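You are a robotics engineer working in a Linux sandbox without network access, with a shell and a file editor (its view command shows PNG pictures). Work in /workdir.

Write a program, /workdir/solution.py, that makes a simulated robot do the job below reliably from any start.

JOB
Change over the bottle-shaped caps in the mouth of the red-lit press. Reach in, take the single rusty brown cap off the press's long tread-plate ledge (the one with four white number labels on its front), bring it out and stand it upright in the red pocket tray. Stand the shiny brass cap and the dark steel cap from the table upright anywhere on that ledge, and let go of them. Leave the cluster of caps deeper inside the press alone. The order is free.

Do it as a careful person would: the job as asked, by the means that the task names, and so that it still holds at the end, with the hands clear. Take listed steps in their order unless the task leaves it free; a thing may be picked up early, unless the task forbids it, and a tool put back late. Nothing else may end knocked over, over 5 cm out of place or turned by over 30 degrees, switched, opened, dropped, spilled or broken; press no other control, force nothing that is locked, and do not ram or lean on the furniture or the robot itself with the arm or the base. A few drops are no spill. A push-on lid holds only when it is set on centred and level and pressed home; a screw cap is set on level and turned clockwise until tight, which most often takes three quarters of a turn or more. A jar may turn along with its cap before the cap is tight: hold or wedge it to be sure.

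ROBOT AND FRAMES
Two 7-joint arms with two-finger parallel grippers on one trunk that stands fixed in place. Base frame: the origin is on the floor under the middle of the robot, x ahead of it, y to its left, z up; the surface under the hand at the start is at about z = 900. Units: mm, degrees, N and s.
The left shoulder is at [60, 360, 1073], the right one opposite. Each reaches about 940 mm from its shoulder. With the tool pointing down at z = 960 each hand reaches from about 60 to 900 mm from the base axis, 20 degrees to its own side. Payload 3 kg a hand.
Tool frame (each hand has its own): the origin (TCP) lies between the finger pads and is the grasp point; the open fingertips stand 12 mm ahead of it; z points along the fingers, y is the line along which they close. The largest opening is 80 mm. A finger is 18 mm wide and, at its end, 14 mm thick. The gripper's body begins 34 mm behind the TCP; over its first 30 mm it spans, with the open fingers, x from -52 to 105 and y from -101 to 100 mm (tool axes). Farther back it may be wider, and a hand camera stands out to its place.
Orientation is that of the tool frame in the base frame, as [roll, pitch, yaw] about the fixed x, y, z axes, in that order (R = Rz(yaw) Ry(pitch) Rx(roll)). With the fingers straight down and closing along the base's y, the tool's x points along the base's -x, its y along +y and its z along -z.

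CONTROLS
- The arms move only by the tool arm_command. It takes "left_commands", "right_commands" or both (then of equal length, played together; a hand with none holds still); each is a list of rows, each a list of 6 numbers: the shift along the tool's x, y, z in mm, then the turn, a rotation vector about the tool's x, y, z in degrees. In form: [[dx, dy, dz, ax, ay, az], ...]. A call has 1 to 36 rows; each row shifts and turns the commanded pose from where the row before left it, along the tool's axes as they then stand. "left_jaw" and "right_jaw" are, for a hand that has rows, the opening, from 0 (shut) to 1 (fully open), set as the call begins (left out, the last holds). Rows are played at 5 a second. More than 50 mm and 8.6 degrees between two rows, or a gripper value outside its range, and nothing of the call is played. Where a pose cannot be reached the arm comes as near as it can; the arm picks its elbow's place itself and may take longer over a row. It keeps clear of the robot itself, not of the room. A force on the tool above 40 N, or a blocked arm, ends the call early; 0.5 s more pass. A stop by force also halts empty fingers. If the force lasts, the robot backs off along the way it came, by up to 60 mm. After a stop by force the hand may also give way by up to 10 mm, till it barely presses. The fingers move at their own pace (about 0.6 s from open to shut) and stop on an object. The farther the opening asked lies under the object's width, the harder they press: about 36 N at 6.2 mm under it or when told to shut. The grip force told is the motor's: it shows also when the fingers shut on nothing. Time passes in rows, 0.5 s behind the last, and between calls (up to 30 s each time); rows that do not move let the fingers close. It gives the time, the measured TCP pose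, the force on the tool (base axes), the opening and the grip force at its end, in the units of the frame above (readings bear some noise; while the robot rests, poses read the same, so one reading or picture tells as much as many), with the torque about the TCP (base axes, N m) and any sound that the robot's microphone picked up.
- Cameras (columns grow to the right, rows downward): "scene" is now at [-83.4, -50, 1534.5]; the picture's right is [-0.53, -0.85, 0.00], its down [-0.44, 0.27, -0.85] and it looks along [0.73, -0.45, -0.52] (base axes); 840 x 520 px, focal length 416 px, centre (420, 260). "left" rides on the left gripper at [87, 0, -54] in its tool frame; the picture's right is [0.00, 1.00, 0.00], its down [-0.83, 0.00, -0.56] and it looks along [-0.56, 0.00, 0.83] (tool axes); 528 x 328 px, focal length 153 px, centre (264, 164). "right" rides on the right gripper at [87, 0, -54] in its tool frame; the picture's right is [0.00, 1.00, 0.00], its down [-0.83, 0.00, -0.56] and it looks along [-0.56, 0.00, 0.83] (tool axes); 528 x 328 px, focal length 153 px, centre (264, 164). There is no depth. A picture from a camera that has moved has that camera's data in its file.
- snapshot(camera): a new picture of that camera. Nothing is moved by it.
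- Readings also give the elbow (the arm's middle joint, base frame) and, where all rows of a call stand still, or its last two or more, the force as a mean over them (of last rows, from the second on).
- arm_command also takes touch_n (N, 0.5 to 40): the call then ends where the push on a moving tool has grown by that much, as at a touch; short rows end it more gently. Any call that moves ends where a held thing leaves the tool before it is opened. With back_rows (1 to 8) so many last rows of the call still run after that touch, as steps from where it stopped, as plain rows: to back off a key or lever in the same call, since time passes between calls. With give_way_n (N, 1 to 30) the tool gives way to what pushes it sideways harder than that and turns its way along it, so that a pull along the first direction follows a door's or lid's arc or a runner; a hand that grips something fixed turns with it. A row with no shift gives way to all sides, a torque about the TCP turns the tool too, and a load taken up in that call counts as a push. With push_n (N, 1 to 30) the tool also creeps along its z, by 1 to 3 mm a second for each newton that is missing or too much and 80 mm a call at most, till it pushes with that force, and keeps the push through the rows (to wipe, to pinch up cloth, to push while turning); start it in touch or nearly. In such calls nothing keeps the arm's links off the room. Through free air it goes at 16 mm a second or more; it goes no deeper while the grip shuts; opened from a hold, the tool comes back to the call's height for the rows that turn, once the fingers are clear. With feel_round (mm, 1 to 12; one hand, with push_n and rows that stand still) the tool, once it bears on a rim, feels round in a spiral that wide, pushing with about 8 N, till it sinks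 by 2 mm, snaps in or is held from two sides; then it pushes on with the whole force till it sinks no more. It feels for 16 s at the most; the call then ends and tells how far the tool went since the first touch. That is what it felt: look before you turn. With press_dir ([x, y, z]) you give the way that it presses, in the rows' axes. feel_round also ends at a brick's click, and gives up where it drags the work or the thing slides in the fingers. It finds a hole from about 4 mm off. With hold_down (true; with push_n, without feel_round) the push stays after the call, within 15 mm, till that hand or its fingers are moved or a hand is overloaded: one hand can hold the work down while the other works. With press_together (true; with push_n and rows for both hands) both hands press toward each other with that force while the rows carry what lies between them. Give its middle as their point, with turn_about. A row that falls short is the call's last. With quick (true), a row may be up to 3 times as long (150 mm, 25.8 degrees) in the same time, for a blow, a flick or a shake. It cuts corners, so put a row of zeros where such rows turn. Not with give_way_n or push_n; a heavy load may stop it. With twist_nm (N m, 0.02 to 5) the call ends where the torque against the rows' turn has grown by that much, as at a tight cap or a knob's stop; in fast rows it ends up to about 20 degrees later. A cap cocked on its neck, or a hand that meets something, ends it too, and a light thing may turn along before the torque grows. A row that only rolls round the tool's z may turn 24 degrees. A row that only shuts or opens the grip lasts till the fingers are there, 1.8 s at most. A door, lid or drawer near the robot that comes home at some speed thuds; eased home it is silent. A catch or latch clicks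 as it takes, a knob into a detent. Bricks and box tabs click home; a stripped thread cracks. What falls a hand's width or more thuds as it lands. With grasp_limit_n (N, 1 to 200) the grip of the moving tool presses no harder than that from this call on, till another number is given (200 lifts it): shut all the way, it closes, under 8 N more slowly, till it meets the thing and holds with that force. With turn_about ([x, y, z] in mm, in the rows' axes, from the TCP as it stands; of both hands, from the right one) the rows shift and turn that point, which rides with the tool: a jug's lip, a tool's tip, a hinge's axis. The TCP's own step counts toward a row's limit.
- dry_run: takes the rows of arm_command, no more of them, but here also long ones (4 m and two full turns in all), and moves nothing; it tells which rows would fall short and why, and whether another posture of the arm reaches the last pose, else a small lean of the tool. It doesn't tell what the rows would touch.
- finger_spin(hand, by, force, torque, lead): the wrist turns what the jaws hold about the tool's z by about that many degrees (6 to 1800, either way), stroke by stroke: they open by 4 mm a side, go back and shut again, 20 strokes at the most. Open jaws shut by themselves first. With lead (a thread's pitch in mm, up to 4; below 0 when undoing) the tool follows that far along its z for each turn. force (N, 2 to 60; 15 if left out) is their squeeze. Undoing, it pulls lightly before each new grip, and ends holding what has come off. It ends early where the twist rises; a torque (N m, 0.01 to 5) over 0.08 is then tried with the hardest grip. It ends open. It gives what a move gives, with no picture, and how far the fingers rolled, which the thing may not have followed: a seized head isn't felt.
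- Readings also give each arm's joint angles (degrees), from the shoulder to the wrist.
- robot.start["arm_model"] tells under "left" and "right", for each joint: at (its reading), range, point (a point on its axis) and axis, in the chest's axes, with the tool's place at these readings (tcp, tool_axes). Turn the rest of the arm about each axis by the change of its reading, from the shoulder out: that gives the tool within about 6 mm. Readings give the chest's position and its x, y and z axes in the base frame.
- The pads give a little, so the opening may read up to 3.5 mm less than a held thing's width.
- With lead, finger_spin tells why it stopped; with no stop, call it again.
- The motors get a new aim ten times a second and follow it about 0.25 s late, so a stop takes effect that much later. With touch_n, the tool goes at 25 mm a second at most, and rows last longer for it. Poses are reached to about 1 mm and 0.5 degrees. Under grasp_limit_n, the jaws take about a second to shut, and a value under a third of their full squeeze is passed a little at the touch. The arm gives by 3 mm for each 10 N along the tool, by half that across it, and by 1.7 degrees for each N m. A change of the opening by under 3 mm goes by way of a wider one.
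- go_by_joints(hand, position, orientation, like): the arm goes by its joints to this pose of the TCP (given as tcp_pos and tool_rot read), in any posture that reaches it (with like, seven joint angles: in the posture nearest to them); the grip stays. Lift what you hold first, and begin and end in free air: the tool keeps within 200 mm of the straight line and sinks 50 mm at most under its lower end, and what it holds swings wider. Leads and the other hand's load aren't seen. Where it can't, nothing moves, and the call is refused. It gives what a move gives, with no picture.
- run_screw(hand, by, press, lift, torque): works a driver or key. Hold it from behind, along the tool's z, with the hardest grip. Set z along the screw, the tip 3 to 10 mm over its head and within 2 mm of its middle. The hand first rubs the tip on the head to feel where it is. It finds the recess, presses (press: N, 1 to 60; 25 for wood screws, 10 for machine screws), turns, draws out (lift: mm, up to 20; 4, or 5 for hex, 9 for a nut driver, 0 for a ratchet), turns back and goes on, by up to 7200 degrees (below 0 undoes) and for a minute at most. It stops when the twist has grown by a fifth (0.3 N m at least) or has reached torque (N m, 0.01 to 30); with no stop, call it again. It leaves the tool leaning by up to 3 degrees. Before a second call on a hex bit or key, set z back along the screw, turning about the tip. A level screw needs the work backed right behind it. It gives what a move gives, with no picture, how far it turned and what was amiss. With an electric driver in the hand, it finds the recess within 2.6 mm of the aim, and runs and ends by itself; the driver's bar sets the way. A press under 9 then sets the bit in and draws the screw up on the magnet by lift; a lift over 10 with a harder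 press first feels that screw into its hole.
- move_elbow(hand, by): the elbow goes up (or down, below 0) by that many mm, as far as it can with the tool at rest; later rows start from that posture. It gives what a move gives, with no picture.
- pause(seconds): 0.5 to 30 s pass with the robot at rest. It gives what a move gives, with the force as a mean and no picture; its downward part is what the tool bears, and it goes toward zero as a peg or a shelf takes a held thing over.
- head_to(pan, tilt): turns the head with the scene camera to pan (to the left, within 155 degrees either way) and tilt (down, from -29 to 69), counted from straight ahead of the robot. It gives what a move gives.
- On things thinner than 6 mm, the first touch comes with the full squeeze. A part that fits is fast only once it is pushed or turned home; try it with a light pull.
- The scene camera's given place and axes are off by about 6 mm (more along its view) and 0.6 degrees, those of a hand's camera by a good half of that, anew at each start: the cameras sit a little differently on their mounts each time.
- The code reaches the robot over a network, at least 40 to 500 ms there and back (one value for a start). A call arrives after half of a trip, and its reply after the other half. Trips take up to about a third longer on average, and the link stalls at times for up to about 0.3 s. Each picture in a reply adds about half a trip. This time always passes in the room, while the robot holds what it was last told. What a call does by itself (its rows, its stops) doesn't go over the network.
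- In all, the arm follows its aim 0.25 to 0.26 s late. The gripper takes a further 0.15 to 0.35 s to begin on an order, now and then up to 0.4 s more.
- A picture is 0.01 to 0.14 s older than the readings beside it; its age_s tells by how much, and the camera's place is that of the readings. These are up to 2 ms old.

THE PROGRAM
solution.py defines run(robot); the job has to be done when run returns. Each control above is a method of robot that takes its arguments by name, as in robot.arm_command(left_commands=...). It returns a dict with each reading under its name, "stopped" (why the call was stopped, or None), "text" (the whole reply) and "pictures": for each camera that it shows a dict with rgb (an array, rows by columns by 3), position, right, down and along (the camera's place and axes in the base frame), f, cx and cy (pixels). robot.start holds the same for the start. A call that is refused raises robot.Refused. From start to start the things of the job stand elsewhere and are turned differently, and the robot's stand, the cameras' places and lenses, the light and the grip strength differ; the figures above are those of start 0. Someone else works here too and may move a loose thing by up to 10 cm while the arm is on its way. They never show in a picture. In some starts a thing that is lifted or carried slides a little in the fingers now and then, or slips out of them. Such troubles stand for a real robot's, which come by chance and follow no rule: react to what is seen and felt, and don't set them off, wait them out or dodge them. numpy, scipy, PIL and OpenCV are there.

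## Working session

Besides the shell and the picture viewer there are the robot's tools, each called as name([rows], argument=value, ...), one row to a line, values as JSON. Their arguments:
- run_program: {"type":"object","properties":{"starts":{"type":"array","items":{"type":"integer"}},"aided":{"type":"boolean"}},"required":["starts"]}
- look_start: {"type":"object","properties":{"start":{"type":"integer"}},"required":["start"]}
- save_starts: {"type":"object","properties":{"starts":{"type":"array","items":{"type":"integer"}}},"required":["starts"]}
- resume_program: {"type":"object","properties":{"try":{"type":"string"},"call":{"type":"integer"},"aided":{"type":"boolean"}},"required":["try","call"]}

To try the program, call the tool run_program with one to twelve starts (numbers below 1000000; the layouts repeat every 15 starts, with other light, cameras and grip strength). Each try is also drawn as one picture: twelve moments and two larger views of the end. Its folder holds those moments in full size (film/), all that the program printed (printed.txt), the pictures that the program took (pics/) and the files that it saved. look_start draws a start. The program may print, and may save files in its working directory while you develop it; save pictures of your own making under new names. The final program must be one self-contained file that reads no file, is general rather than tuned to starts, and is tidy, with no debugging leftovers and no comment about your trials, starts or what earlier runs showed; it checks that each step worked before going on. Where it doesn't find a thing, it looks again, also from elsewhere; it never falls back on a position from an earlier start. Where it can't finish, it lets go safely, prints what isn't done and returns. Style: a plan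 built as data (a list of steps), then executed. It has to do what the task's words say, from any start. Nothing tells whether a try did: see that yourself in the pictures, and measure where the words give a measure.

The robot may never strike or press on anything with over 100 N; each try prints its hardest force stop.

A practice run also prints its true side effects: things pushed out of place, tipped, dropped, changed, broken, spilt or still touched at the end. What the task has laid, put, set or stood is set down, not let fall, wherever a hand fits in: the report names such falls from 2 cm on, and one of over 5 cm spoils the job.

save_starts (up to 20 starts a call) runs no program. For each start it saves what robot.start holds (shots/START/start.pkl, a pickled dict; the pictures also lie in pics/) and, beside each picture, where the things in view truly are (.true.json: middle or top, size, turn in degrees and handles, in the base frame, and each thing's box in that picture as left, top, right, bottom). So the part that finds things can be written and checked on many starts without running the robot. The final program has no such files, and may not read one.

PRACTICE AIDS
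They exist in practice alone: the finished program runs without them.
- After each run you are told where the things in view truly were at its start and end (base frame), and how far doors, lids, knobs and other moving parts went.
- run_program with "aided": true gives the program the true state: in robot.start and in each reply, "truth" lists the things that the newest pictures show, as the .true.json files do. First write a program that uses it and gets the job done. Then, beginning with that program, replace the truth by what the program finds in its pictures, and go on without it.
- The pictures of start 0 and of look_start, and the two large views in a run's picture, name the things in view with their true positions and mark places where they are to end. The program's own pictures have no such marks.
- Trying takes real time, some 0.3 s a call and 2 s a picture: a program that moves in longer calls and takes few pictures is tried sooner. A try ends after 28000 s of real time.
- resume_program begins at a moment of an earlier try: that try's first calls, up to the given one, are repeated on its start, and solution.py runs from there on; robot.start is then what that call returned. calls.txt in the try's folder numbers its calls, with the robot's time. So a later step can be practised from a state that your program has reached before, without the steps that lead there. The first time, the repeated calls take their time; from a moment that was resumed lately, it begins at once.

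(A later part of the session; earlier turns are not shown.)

run_program(starts=[472,473,474,475,476,477,478,479,480,481,482,483])

```text
start 472: the program ran to its end; ended at 765 s after 367 calls; force stops 1, the hardest at 40 N; side effects: none; picture: runs/041_start472/film.png
truly, at the start (base frame, mm): rusty cap middle [872.0, -483.0, 1205.0], turned -59.0 degrees; pocket tray middle [289.0, -480.0, 915.0], turned -90.0 degrees; brass master cap middle [290.0, -297.0, 939.0], turned 167.0 degrees; tread plate ledge top [855.0, -150.0, 1166.0], turned -90.0 degrees; stock steel cap middle [321.0, 18.0, 939.0], turned 143.0 degrees; right start button middle [485.0, -405.0, 962.0], slid to -0.0 (shut 0.0, open 4.0); left start button middle [485.0, 105.0, 962.0], slid to -0.0 (shut 0.0, open 4.0)
truly, at the end (base frame, mm): rusty cap middle [321.0, -544.0, 945.0], turned -177.0 degrees; pocket tray middle [289.0, -480.0, 915.0], turned -90.0 degrees; brass master cap middle [825.0, -349.0, 1205.0], turned -119.0 degrees; tread plate ledge top [855.0, -150.0, 1166.0], turned -90.0 degrees; stock steel cap middle [823.0, -49.0, 1205.0], turned -162.0 degrees; right start button middle [485.0, -405.0, 962.0], slid to -0.0 (shut 0.0, open 4.0); scouring sponge middle [469.0, -260.0, 916.0]; pocket tray middle [487.0, -610.0, 915.0], turned -93.0 degrees
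truly, parts that move: right start button slides from 0 (shut) to 4 (open) mm: -0 at the start, -0 to -0 on the way, -0 at the end; left start button slides from 0 (shut) to 4 (open) mm: -0 at the start, -0 to -0 on the way, -0 at the end; parts scale tare button slides from 0 (shut) to 2 (open) mm: -0 at the start, -0 to -0 on the way, -0 at the end; right pin carriage slides from 0 (shut) to 485 (open) mm: 215 at the start, 215 to 215 on the way, 215 at the end; left pin carriage slides from 0 (shut) to 485 (open) mm: 0 at the start, 0 to 0 on the way, 0 at the end
stand the rusty cap in the tray: the fingers are empty
stand the rusty cap in the tray: the fingers are empty
stand the rusty cap in the tray: the fingers are empty
stand the rusty cap in the tray: the fingers met something beside the cap
stand the steel cap on the ledge: the fingers are empty
stand the steel cap on the ledge: the fingers are empty
stand the steel cap on the ledge: the fingers are empty
stand the brass cap on the ledge: the fingers are empty
stand the brass cap on the ledge: stopped in row 6 (right hand): the force on the tool passed its limit at 40 N (the readings are from after the stop); the commanded pose is now the measured one
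stand the brass cap on the ledge: the fingers are empty
stand the brass cap on the ledge: the fingers are empty
All three caps stand in their places.

start 473: the program ran to its end; ended at 222 s after 118 calls; force stops 0; side effects: none; picture: runs/041_start473/film.png
truly, at the start (base frame, mm): rusty cap middle [917.0, -368.0, 1205.0], turned -128.0 degrees; pocket tray middle [296.0, -380.0, 915.0], turned -90.0 degrees; brass master cap middle [292.0, -161.0, 939.0], turned -10.0 degrees; tread plate ledge top [905.0, -50.0, 1166.0], turned -90.0 degrees; stock steel cap middle [329.0, 158.0, 939.0], turned -79.0 degrees
truly, at the end (base frame, mm): rusty cap middle [329.0, -442.0, 945.0], turned 52.0 degrees; pocket tray middle [296.0, -380.0, 915.0], turned -90.0 degrees; brass master cap middle [874.0, -150.0, 1205.0], turned 70.0 degrees; tread plate ledge top [905.0, -50.0, 1166.0], turned -90.0 degrees; stock steel cap middle [874.0, -301.0, 1205.0], turned -78.0 degrees; right start button middle [535.0, -305.0, 962.0], slid to -0.0 (shut 0.0, open 4.0); pocket tray middle [494.0, -510.0, 915.0], turned -93.0 degrees; scouring sponge middle [476.0, -160.0, 916.0]
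truly, parts that move: gauge plunger slides from 0 (shut) to 32 (open) mm: -0 at the start, -0 to -0 on the way, -0 at the end; right start button slides from 0 (shut) to 4 (open) mm: -0 at the start, -0 to -0 on the way, -0 at the end; right pin carriage slides from 0 (shut) to 485 (open) mm: 215 at the start, 215 to 215 on the way, 215 at the end; right press ram slides from 0 (shut) to 92 (open) mm: 0.1 at the start, 0.1 to 0.1 on the way, 0.1 at the end; parts scale tare button slides from 0 (shut) to 2 (open) mm: -0 at the start, -0 to -0 on the way, -0 at the end; left start button slides from 0 (shut) to 4 (open) mm: -0 at the start, -0 to -0 on the way, -0 at the end
All three caps stand in their places.

start 474: the program ran to its end; ended at 416 s after 188 calls; force stops 0; side effects: none; picture: runs/041_start474/film.png
truly, at the start (base frame, mm): rusty cap middle [868.0, -413.0, 1205.0], turned 14.0 degrees; pocket tray middle [338.0, -424.0, 915.0], turned 65.0 degrees; brass master cap middle [342.0, -233.0, 939.0], turned -124.0 degrees; tread plate ledge top [855.0, -100.0, 1166.0], turned -90.0 degrees; stock steel cap middle [360.0, -116.0, 939.0], turned -139.0 degrees; left start button middle [485.0, 155.0, 962.0], slid to -0.0 (shut 0.0, open 4.0)
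truly, at the end (base frame, mm): rusty cap middle [340.0, -496.0, 945.0], turned 131.0 degrees; pocket tray middle [338.0, -424.0, 915.0], turned 65.0 degrees; brass master cap middle [825.0, -323.0, 1205.0], turned -36.0 degrees; tread plate ledge top [855.0, -100.0, 1166.0], turned -90.0 degrees; stock steel cap middle [824.0, -98.0, 1205.0], turned -36.0 degrees; right start button middle [485.0, -355.0, 962.0], slid to -0.0 (shut 0.0, open 4.0); scouring sponge middle [513.0, -173.0, 916.0]; pocket tray middle [549.0, -560.0, 915.0], turned -93.0 degrees
truly, parts that move: left start button slides from 0 (shut) to 4 (open) mm: -0 at the start, -0 to -0 on the way, -0 at the end; right start button slides from 0 (shut) to 4 (open) mm: -0 at the start, -0 to -0 on the way, -0 at the end; parts scale tare button slides from 0 (shut) to 2 (open) mm: -0 at the start, -0 to -0 on the way, -0 at the end; right pin carriage slides from 0 (shut) to 485 (open) mm: 215 at the start, 215 to 215 on the way, 215 at the end; right press ram slides from 0 (shut) to 92 (open) mm: 0.1 at the start, 0.1 to 0.1 on the way, 0.1 at the end; left pin carriage slides from 0 (shut) to 485 (open) mm: 0 at the start, 0 to 0 on the way, 0 at the end
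stand the rusty cap in the tray: the fingers are empty
stand the rusty cap in the tray: the fingers are empty
stand the steel cap on the ledge: the fingers are empty
All three caps stand in their places.

start 475: the program ran to its end; ended at 195 s after 102 calls; force stops 0; side effects: none; picture: runs/041_start475/film.png
truly, at the start (base frame, mm): rusty cap middle [835.0, -330.0, 1205.0], turned -90.0 degrees; pocket tray middle [279.0, -330.0, 915.0], turned -90.0 degrees; brass master cap middle [267.0, -120.0, 939.0], turned -131.0 degrees; tread plate ledge top [855.0, 0.0, 1166.0], turned -90.0 degrees; stock steel cap middle [311.0, 36.0, 939.0], turned 28.0 degrees; right start button middle [485.0, -255.0, 962.0], slid to -0.0 (shut 0.0, open 4.0)
truly, at the end (base frame, mm): rusty cap middle [312.0, -393.0, 945.0], turned 125.0 degrees; pocket tray middle [279.0, -330.0, 915.0], turned -90.0 degrees; brass master cap middle [825.0, -98.0, 1205.0], turned -60.0 degrees; tread plate ledge top [855.0, 0.0, 1166.0], turned -90.0 degrees; stock steel cap middle [825.0, -249.0, 1205.0], turned 28.0 degrees; right start button middle [485.0, -255.0, 962.0], slid to -0.0 (shut 0.0, open 4.0); pocket tray middle [477.0, -460.0, 915.0], turned -93.0 degrees; scouring sponge middle [459.0, -110.0, 916.0]
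truly, parts that move: right start button slides from 0 (shut) to 4 (open) mm: -0 at the start, -0 to -0 on the way, -0 at the end; gauge plunger slides from 0 (shut) to 32 (open) mm: -0 at the start, -0 to -0 on the way, -0 at the end; right pin carriage slides from 0 (shut) to 485 (open) mm: 215 at the start, 215 to 215 on the way, 215 at the end; parts scale tare button slides from 0 (shut) to 2 (open) mm: -0 at the start, -0 to -0 on the way, -0 at the end; left start button slides from 0 (shut) to 4 (open) mm: -0 at the start, -0 to -0 on the way, -0 at the end
All three caps stand in their places.

start 476: the program ran to its end; ended at 199 s after 104 calls; force stops 0; side effects: none; picture: runs/041_start476/film.png
truly, at the start (base frame, mm): rusty cap middle [912.0, -269.0, 1205.0], turned 46.0 degrees; pocket tray middle [282.0, -280.0, 915.0], turned -90.0 degrees; brass master cap middle [278.0, -72.0, 939.0], turned -82.0 degrees; tread plate ledge top [905.0, 50.0, 1166.0], turned -90.0 degrees; stock steel cap middle [302.0, 102.0, 939.0], turned 37.0 degrees; right start button middle [535.0, -205.0, 962.0], slid to -0.0 (shut 0.0, open 4.0)
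truly, at the end (base frame, mm): rusty cap middle [314.0, -344.0, 945.0], turned -134.0 degrees; pocket tray middle [282.0, -280.0, 915.0], turned -90.0 degrees; brass master cap middle [876.0, -50.0, 1205.0], turned -13.0 degrees; tread plate ledge top [905.0, 50.0, 1166.0], turned -90.0 degrees; stock steel cap middle [875.0, -200.0, 1205.0], turned 36.0 degrees; right start button middle [535.0, -205.0, 962.0], slid to -0.0 (shut 0.0, open 4.0); pocket tray middle [480.0, -410.0, 915.0], turned -93.0 degrees; gauge plunger middle [295.0, -690.0, 1152.0], slid to -0.0 (shut 0.0, open 32.0); scouring sponge middle [462.0, -60.0, 916.0]
truly, parts that move: right start button slides from 0 (shut) to 4 (open) mm: -0 at the start, -0 to -0 on the way, -0 at the end; gauge plunger slides from 0 (shut) to 32 (open) mm: -0 at the start, -0 to -0 on the way, -0 at the end; right pin carriage slides from 0 (shut) to 485 (open) mm: 215 at the start, 215 to 215 on the way, 215 at the end; right press ram slides from 0 (shut) to 92 (open) mm: 0.1 at the start, 0.1 to 0.1 on the way, 0.1 at the end; parts scale tare button slides from 0 (shut) to 2 (open) mm: -0 at the start, -0 to -0 on the way, -0 at the end; left start button slides from 0 (shut) to 4 (open) mm: -0 at the start, -0 to -0 on the way, -0 at the end
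All three caps stand in their places.

start 477: the program ran to its end; ended at 918 s after 357 calls; force stops 0; side effects: cap master tipped; picture: runs/041_start477/film.png
truly, at the start (base frame, mm): rusty cap middle [879.0, -421.0, 1205.0], turned -102.0 degrees; pocket tray middle [377.0, -430.0, 915.0], turned -90.0 degrees; brass master cap middle [347.0, -255.0, 939.0], turned -112.0 degrees; tread plate ledge top [855.0, -100.0, 1166.0], turned -90.0 degrees; stock steel cap middle [406.0, -75.0, 939.0], turned 64.0 degrees
truly, at the end (base frame, mm): rusty cap middle [408.0, -495.0, 945.0], turned 168.0 degrees; pocket tray middle [377.0, -430.0, 915.0], turned -90.0 degrees; brass master cap middle [737.0, -256.0, 918.0], turned -86.0 degrees; tread plate ledge top [855.0, -100.0, 1166.0], turned -90.0 degrees; stock steel cap middle [826.0, -348.0, 1205.0], turned 99.0 degrees; right start button middle [485.0, -355.0, 962.0], slid to -0.0 (shut 0.0, open 4.0); scouring sponge middle [557.0, -210.0, 916.0]; pocket tray middle [575.0, -560.0, 915.0], turned -93.0 degrees
truly, parts that move: right start button slides from 0 (shut) to 4 (open) mm: -0 at the start, -0 to -0 on the way, -0 at the end; gauge plunger slides from 0 (shut) to 32 (open) mm: -0 at the start, -0 to -0 on the way, -0 at the end; parts scale tare button slides from 0 (shut) to 2 (open) mm: -0 at the start, -0 to -0 on the way, -0 at the end; right pin carriage slides from 0 (shut) to 485 (open) mm: 215 at the start, 215 to 215 on the way, 215 at the end; right press ram slides from 0 (shut) to 92 (open) mm: 0.1 at the start, 0.1 to 0.1 on the way, 0.1 at the end; left start button slides from 0 (shut) to 4 (open) mm: -0 at the start, -0 to -0 on the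 way, -0 at the end
stand the rusty cap in the tray: the fingers are empty
stand the brass cap on the ledge: the fingers are empty
stand the brass cap on the ledge: the fingers are empty
stand the brass cap on the ledge: the fingers are empty
stand the brass cap on the ledge: the fingers are empty
stand the brass cap on the ledge: the arm finds no way there
stand the brass cap on the ledge: the arm finds no way there
stand the brass cap on the ledge: the arm finds no way there
stand the brass cap on the ledge: the arm finds no way there
stand the brass cap on the ledge: the arm finds no way there
check the brass cap: the arm finds no way there
check the brass cap: the arm finds no way there
check the brass cap: the arm finds no way there
check the steel cap: the arm finds no way there
check the steel cap: the arm finds no way there
Not done: the brass cap is not known to stand on the ledge

start 478: the program ran to its end; ended at 212 s after 102 calls; force stops 0; side effects: none; picture: runs/041_start478/film.png
truly, at the start (base frame, mm): rusty cap middle [867.0, -273.0, 1205.0], turned -105.0 degrees; pocket tray middle [325.0, -280.0, 915.0], turned -90.0 degrees; brass master cap middle [289.0, -107.0, 939.0], turned 159.0 degrees; tread plate ledge top [905.0, 50.0, 1166.0], turned -90.0 degrees; stock steel cap middle [335.0, 203.0, 939.0], turned -154.0 degrees
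truly, at the end (base frame, mm): rusty cap middle [357.0, -343.0, 945.0], turned 87.0 degrees; pocket tray middle [325.0, -280.0, 915.0], turned -90.0 degrees; brass master cap middle [873.0, -49.0, 1205.0], turned -124.0 degrees; tread plate ledge top [905.0, 50.0, 1166.0], turned -90.0 degrees; stock steel cap middle [875.0, -199.0, 1205.0], turned -154.0 degrees; right start button middle [535.0, -205.0, 962.0], slid to -0.0 (shut 0.0, open 4.0); pocket tray middle [523.0, -410.0, 915.0], turned -93.0 degrees; gauge plunger middle [295.0, -690.0, 1152.0], slid to -0.0 (shut 0.0, open 32.0); scouring sponge middle [505.0, -60.0, 916.0]
truly, parts that move: gauge plunger slides from 0 (shut) to 32 (open) mm: -0 at the start, -0 to -0 on the way, -0 at the end; right start button slides from 0 (shut) to 4 (open) mm: -0 at the start, -0 to -0 on the way, -0 at the end; parts scale tare button slides from 0 (shut) to 2 (open) mm: -0 at the start, -0 to -0 on the way, -0 at the end; right pin carriage slides from 0 (shut) to 485 (open) mm: 215 at the start, 215 to 215 on the way, 215 at the end; left start button slides from 0 (shut) to 4 (open) mm: -0 at the start, -0 to -0 on the way, -0 at the end
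All three caps stand in their places.

start 479: the program ran to its end; ended at 205 s after 103 calls; force stops 0; side effects: none; picture: runs/041_start479/film.png
truly, at the start (base frame, mm): rusty cap middle [875.0, -361.0, 1205.0], turned 91.0 degrees; pocket tray middle [369.0, -380.0, 915.0], turned -90.0 degrees; brass master cap middle [368.0, -216.0, 939.0], turned -4.0 degrees; tread plate ledge top [855.0, -50.0, 1166.0], turned -90.0 degrees; stock steel cap middle [385.0, -87.0, 939.0], turned 51.0 degrees
truly, at the end (base frame, mm): rusty cap middle [339.0, -443.0, 945.0], turned -74.0 degrees; pocket tray middle [369.0, -380.0, 915.0], turned -90.0 degrees; brass master cap middle [823.0, -151.0, 1205.0], turned 76.0 degrees; tread plate ledge top [855.0, -50.0, 1166.0], turned -90.0 degrees; stock steel cap middle [824.0, -299.0, 1205.0], turned 81.0 degrees; right start button middle [485.0, -305.0, 962.0], slid to -0.0 (shut 0.0, open 4.0); pocket tray middle [567.0, -510.0, 915.0], turned -93.0 degrees; scouring sponge middle [549.0, -160.0, 916.0]
truly, parts that move: gauge plunger slides from 0 (shut) to 32 (open) mm: -0 at the start, -0 to -0 on the way, -0 at the end; right start button slides from 0 (shut) to 4 (open) mm: -0 at the start, -0 to -0 on the way, -0 at the end; parts scale tare button slides from 0 (shut) to 2 (open) mm: -0 at the start, -0 to -0 on the way, -0 at the end; right pin carriage slides from 0 (shut) to 485 (open) mm: 215 at the start, 215 to 215 on the way, 215 at the end; right press ram slides from 0 (shut) to 92 (open) mm: 0.1 at the start, 0.1 to 0.1 on the way, 0.1 at the end; left start button slides from 0 (shut) to 4 (open) mm: -0 at the start, -0 to -0 on the way, -0 at the end
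All three caps stand in their places.

start 480: the program ran to its end; ended at 205 s after 103 calls; force stops 0; side effects: none; picture: runs/041_start480/film.png
truly, at the start (base frame, mm): rusty cap middle [953.0, -471.0, 1205.0], turned -89.0 degrees; pocket tray middle [415.0, -480.0, 915.0], turned -90.0 degrees; brass master cap middle [376.0, -324.0, 939.0], turned 42.0 degrees; tread plate ledge top [905.0, -150.0, 1166.0], turned -90.0 degrees; stock steel cap middle [418.0, -185.0, 939.0], turned 136.0 degrees; left start button middle [535.0, 105.0, 962.0], slid to -0.0 (shut 0.0, open 4.0); right start button middle [535.0, -405.0, 962.0], slid to -0.0 (shut 0.0, open 4.0)
truly, at the end (base frame, mm): rusty cap middle [383.0, -542.0, 945.0], turned 116.0 degrees; pocket tray middle [415.0, -480.0, 915.0], turned -90.0 degrees; brass master cap middle [874.0, -200.0, 1205.0], turned 143.0 degrees; tread plate ledge top [905.0, -150.0, 1166.0], turned -90.0 degrees; stock steel cap middle [875.0, -350.0, 1205.0], turned -164.0 degrees; right start button middle [535.0, -405.0, 962.0], slid to -0.0 (shut 0.0, open 4.0); scouring sponge middle [595.0, -260.0, 916.0]; pocket tray middle [613.0, -610.0, 915.0], turned -93.0 degrees
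truly, parts that move: left start button slides from 0 (shut) to 4 (open) mm: -0 at the start, -0 to -0 on the way, -0 at the end; right start button slides from 0 (shut) to 4 (open) mm: -0 at the start, -0 to -0 on the way, -0 at the end; gauge plunger slides from 0 (shut) to 32 (open) mm: -0 at the start, -0 to -0 on the way, -0 at the end; parts scale tare button slides from 0 (shut) to 2 (open) mm: -0 at the start, -0 to -0 on the way, -0 at the end; right pin carriage slides from 0 (shut) to 485 (open) mm: 215 at the start, 215 to 215 on the way, 215 at the end; right press ram slides from 0 (shut) to 92 (open) mm: 0.1 at the start, 0.1 to 0.1 on the way, 0.1 at the end
All three caps stand in their places.

start 481: the program ran to its end; ended at 413 s after 217 calls; force stops 0; side effects: none; picture: runs/041_start481/film.png
truly, at the start (base frame, mm): rusty cap middle [892.0, -364.0, 1205.0], turned -46.0 degrees; pocket tray middle [317.0, -380.0, 915.0], turned -90.0 degrees; brass master cap middle [322.0, -202.0, 939.0], turned 148.0 degrees; tread plate ledge top [905.0, -50.0, 1166.0], turned -90.0 degrees; stock steel cap middle [347.0, 22.0, 939.0], turned 49.0 degrees
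truly, at the end (base frame, mm): rusty cap middle [349.0, -444.0, 945.0], turned 132.0 degrees; pocket tray middle [317.0, -380.0, 915.0], turned -90.0 degrees; brass master cap middle [877.0, -299.0, 1205.0], turned -118.0 degrees; tread plate ledge top [905.0, -50.0, 1166.0], turned -90.0 degrees; stock steel cap middle [875.0, -98.0, 1205.0], turned 87.0 degrees; right start button middle [535.0, -305.0, 962.0], slid to -0.0 (shut 0.0, open 4.0); pocket tray middle [515.0, -510.0, 915.0], turned -93.0 degrees; scouring sponge middle [497.0, -160.0, 916.0]
truly, parts that move: gauge plunger slides from 0 (shut) to 32 (open) mm: -0 at the start, -0 to -0 on the way, -0 at the end; right start button slides from 0 (shut) to 4 (open) mm: -0 at the start, -0 to -0 on the way, -0 at the end; parts scale tare button slides from 0 (shut) to 2 (open) mm: -0 at the start, -0 to -0 on the way, -0 at the end; right pin carriage slides from 0 (shut) to 485 (open) mm: 215 at the start, 215 to 215 on the way, 215 at the end; left start button slides from 0 (shut) to 4 (open) mm: -0 at the start, -0 to -0 on the way, -0 at the end; ring lift switch turns from 0 (shut) to 60 (open) degrees: 0 at the start, 0 to 0 on the way, 0 at the end; left pin carriage slides from 0 (shut) to 485 (open) mm: 0 at the start, 0 to 0 on the way, 0 at the end
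stand the rusty cap in the tray: the fingers are empty
stand the steel cap on the ledge: the fingers are empty
stand the steel cap on the ledge: the fingers are empty
All three caps stand in their places.

start 482: the program ran to its end; ended at 245 s after 147 calls; force stops 0; side effects: none; picture: runs/041_start482/film.png
truly, at the start (base frame, mm): rusty cap middle [817.0, -343.0, 1205.0], turned -140.0 degrees; pocket tray middle [252.0, -330.0, 915.0], turned -90.0 degrees; brass master cap middle [268.0, -116.0, 939.0], turned 3.0 degrees; tread plate ledge top [855.0, 0.0, 1166.0], turned -90.0 degrees; stock steel cap middle [288.0, 16.0, 939.0], turned 164.0 degrees
truly, at the end (base frame, mm): rusty cap middle [281.0, -393.0, 945.0], turned 65.0 degrees; pocket tray middle [252.0, -330.0, 915.0], turned -90.0 degrees; brass master cap middle [826.0, -100.0, 1205.0], turned 72.0 degrees; tread plate ledge top [855.0, 0.0, 1166.0], turned -90.0 degrees; stock steel cap middle [826.0, -249.0, 1205.0], turned 175.0 degrees; right start button middle [485.0, -255.0, 962.0], slid to -0.0 (shut 0.0, open 4.0); pocket tray middle [450.0, -460.0, 915.0], turned -93.0 degrees; scouring sponge middle [432.0, -110.0, 916.0]
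truly, parts that move: right start button slides from 0 (shut) to 4 (open) mm: -0 at the start, -0 to -0 on the way, -0 at the end; parts scale tare button slides from 0 (shut) to 2 (open) mm: -0 at the start, -0 to -0 on the way, -0 at the end; right pin carriage slides from 0 (shut) to 485 (open) mm: 215 at the start, 215 to 215 on the way, 215 at the end; left start button slides from 0 (shut) to 4 (open) mm: -0 at the start, -0 to -0 on the way, -0 at the end
All three caps stand in their places.

start 483: the program ran to its end; ended at 207 s after 103 calls; force stops 0; side effects: none; picture: runs/041_start483/film.png
truly, at the start (base frame, mm): rusty cap middle [880.0, -410.0, 1205.0], turned -14.0 degrees; pocket tray middle [346.0, -430.0, 915.0], turned -90.0 degrees; brass master cap middle [311.0, -165.0, 939.0], turned -63.0 degrees; tread plate ledge top [855.0, -100.0, 1166.0], turned -90.0 degrees; stock steel cap middle [354.0, -22.0, 939.0], turned -49.0 degrees
truly, at the end (base frame, mm): rusty cap middle [376.0, -493.0, 945.0], turned -154.0 degrees; pocket tray middle [346.0, -430.0, 915.0], turned -90.0 degrees; brass master cap middle [823.0, -202.0, 1205.0], turned -3.0 degrees; tread plate ledge top [855.0, -100.0, 1166.0], turned -90.0 degrees; stock steel cap middle [825.0, -351.0, 1205.0], turned -29.0 degrees; right start button middle [485.0, -355.0, 962.0], slid to -0.0 (shut 0.0, open 4.0); scouring sponge middle [526.0, -210.0, 916.0]; pocket tray middle [544.0, -560.0, 915.0], turned -93.0 degrees
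truly, parts that move: right start button slides from 0 (shut) to 4 (open) mm: -0 at the start, -0 to -0 on the way, -0 at the end; gauge plunger slides from 0 (shut) to 32 (open) mm: -0 at the start, -0 to -0 on the way, -0 at the end; parts scale tare button slides from 0 (shut) to 2 (open) mm: -0 at the start, -0 to -0 on the way, -0 at the end; right pin carriage slides from 0 (shut) to 485 (open) mm: 215 at the start, 215 to 215 on the way, 215 at the end; right press ram slides from 0 (shut) to 92 (open) mm: 0.1 at the start, 0.1 to 0.1 on the way, 0.1 at the end; left start button slides from 0 (shut) to 4 (open) mm: -0 at the start, -0 to -0 on the way, -0 at the end
All three caps stand in their places.
```

```bash
cd /workdir; cmp solution.py dev/solution_041.py && echo same; wc -l solution.py; ls runs | tail -20; cat runs/041_start477/printed.txt; tail -60 runs/041_start477/calls.txt
```

```text
same
1891 solution.py
040_start464
040_start465
040_start466
040_start467
040_start468
040_start469
040_start470
040_start471
041_start472
041_start473
041_start474
041_start475
041_start476
041_start477
041_start478
041_start479
041_start480
041_start481
041_start482
041_start483
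stand the rusty cap in the tray: the fingers are empty
stand the brass cap on the ledge: the fingers are empty
stand the brass cap on the ledge: the fingers are empty
stand the brass cap on the ledge: the fingers are empty
stand the brass cap on the ledge: the fingers are empty
stand the brass cap on the ledge: the arm finds no way there
stand the brass cap on the ledge: the arm finds no way there
stand the brass cap on the ledge: the arm finds no way there
stand the brass cap on the ledge: the arm finds no way there
stand the brass cap on the ledge: the arm finds no way there
check the brass cap: the arm finds no way there
check the brass cap: the arm finds no way there
check the brass cap: the arm finds no way there
check the steel cap: the arm finds no way there
check the steel cap: the arm finds no way there
Not done: the brass cap is not known to stand on the ledge
298 704.9 s arm_command
299 707.5 s go_by_joints
300 708.5 s pause
301 708.6 s snapshot
302 711.6 s go_by_joints
303 712.7 s pause
304 712.8 s snapshot
305 720.4 s go_by_joints
306 722.6 s go_by_joints
307 724.8 s go_by_joints
308 727.5 s go_by_joints
309 728.6 s pause
310 728.6 s snapshot
311 760.0 s arm_command
312 761.6 s arm_command
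313 776.0 s go_by_joints
314 778.2 s go_by_joints
315 780.5 s go_by_joints
316 781.9 s go_by_joints
317 783.0 s pause
318 783.0 s snapshot
319 790.3 s go_by_joints
320 792.5 s go_by_joints
321 794.7 s go_by_joints
322 797.3 s go_by_joints
323 798.4 s pause
324 798.5 s snapshot
325 829.6 s arm_command
326 831.2 s arm_command
327 832.4 s arm_command
328 833.9 s arm_command
329 855.6 s arm_command
330 857.2 s arm_command
331 874.7 s arm_command
332 876.2 s arm_command
333 884.1 s go_by_joints
334 886.1 s go_by_joints
335 887.1 s pause
336 887.2 s snapshot
337 889.1 s go_by_joints
338 890.9 s go_by_joints
339 892.0 s pause
340 892.0 s snapshot
341 893.4 s go_by_joints
342 895.7 s go_by_joints
343 896.7 s pause
344 896.8 s snapshot
345 899.0 s go_by_joints
346 900.0 s pause
347 900.1 s snapshot
348 903.2 s go_by_joints
349 904.1 s go_by_joints
350 905.1 s pause
351 905.2 s snapshot
352 909.4 s go_by_joints
353 911.8 s go_by_joints
354 914.0 s go_by_joints
355 915.1 s pause
356 915.2 s snapshot
357 917.7 s go_by_joints
```

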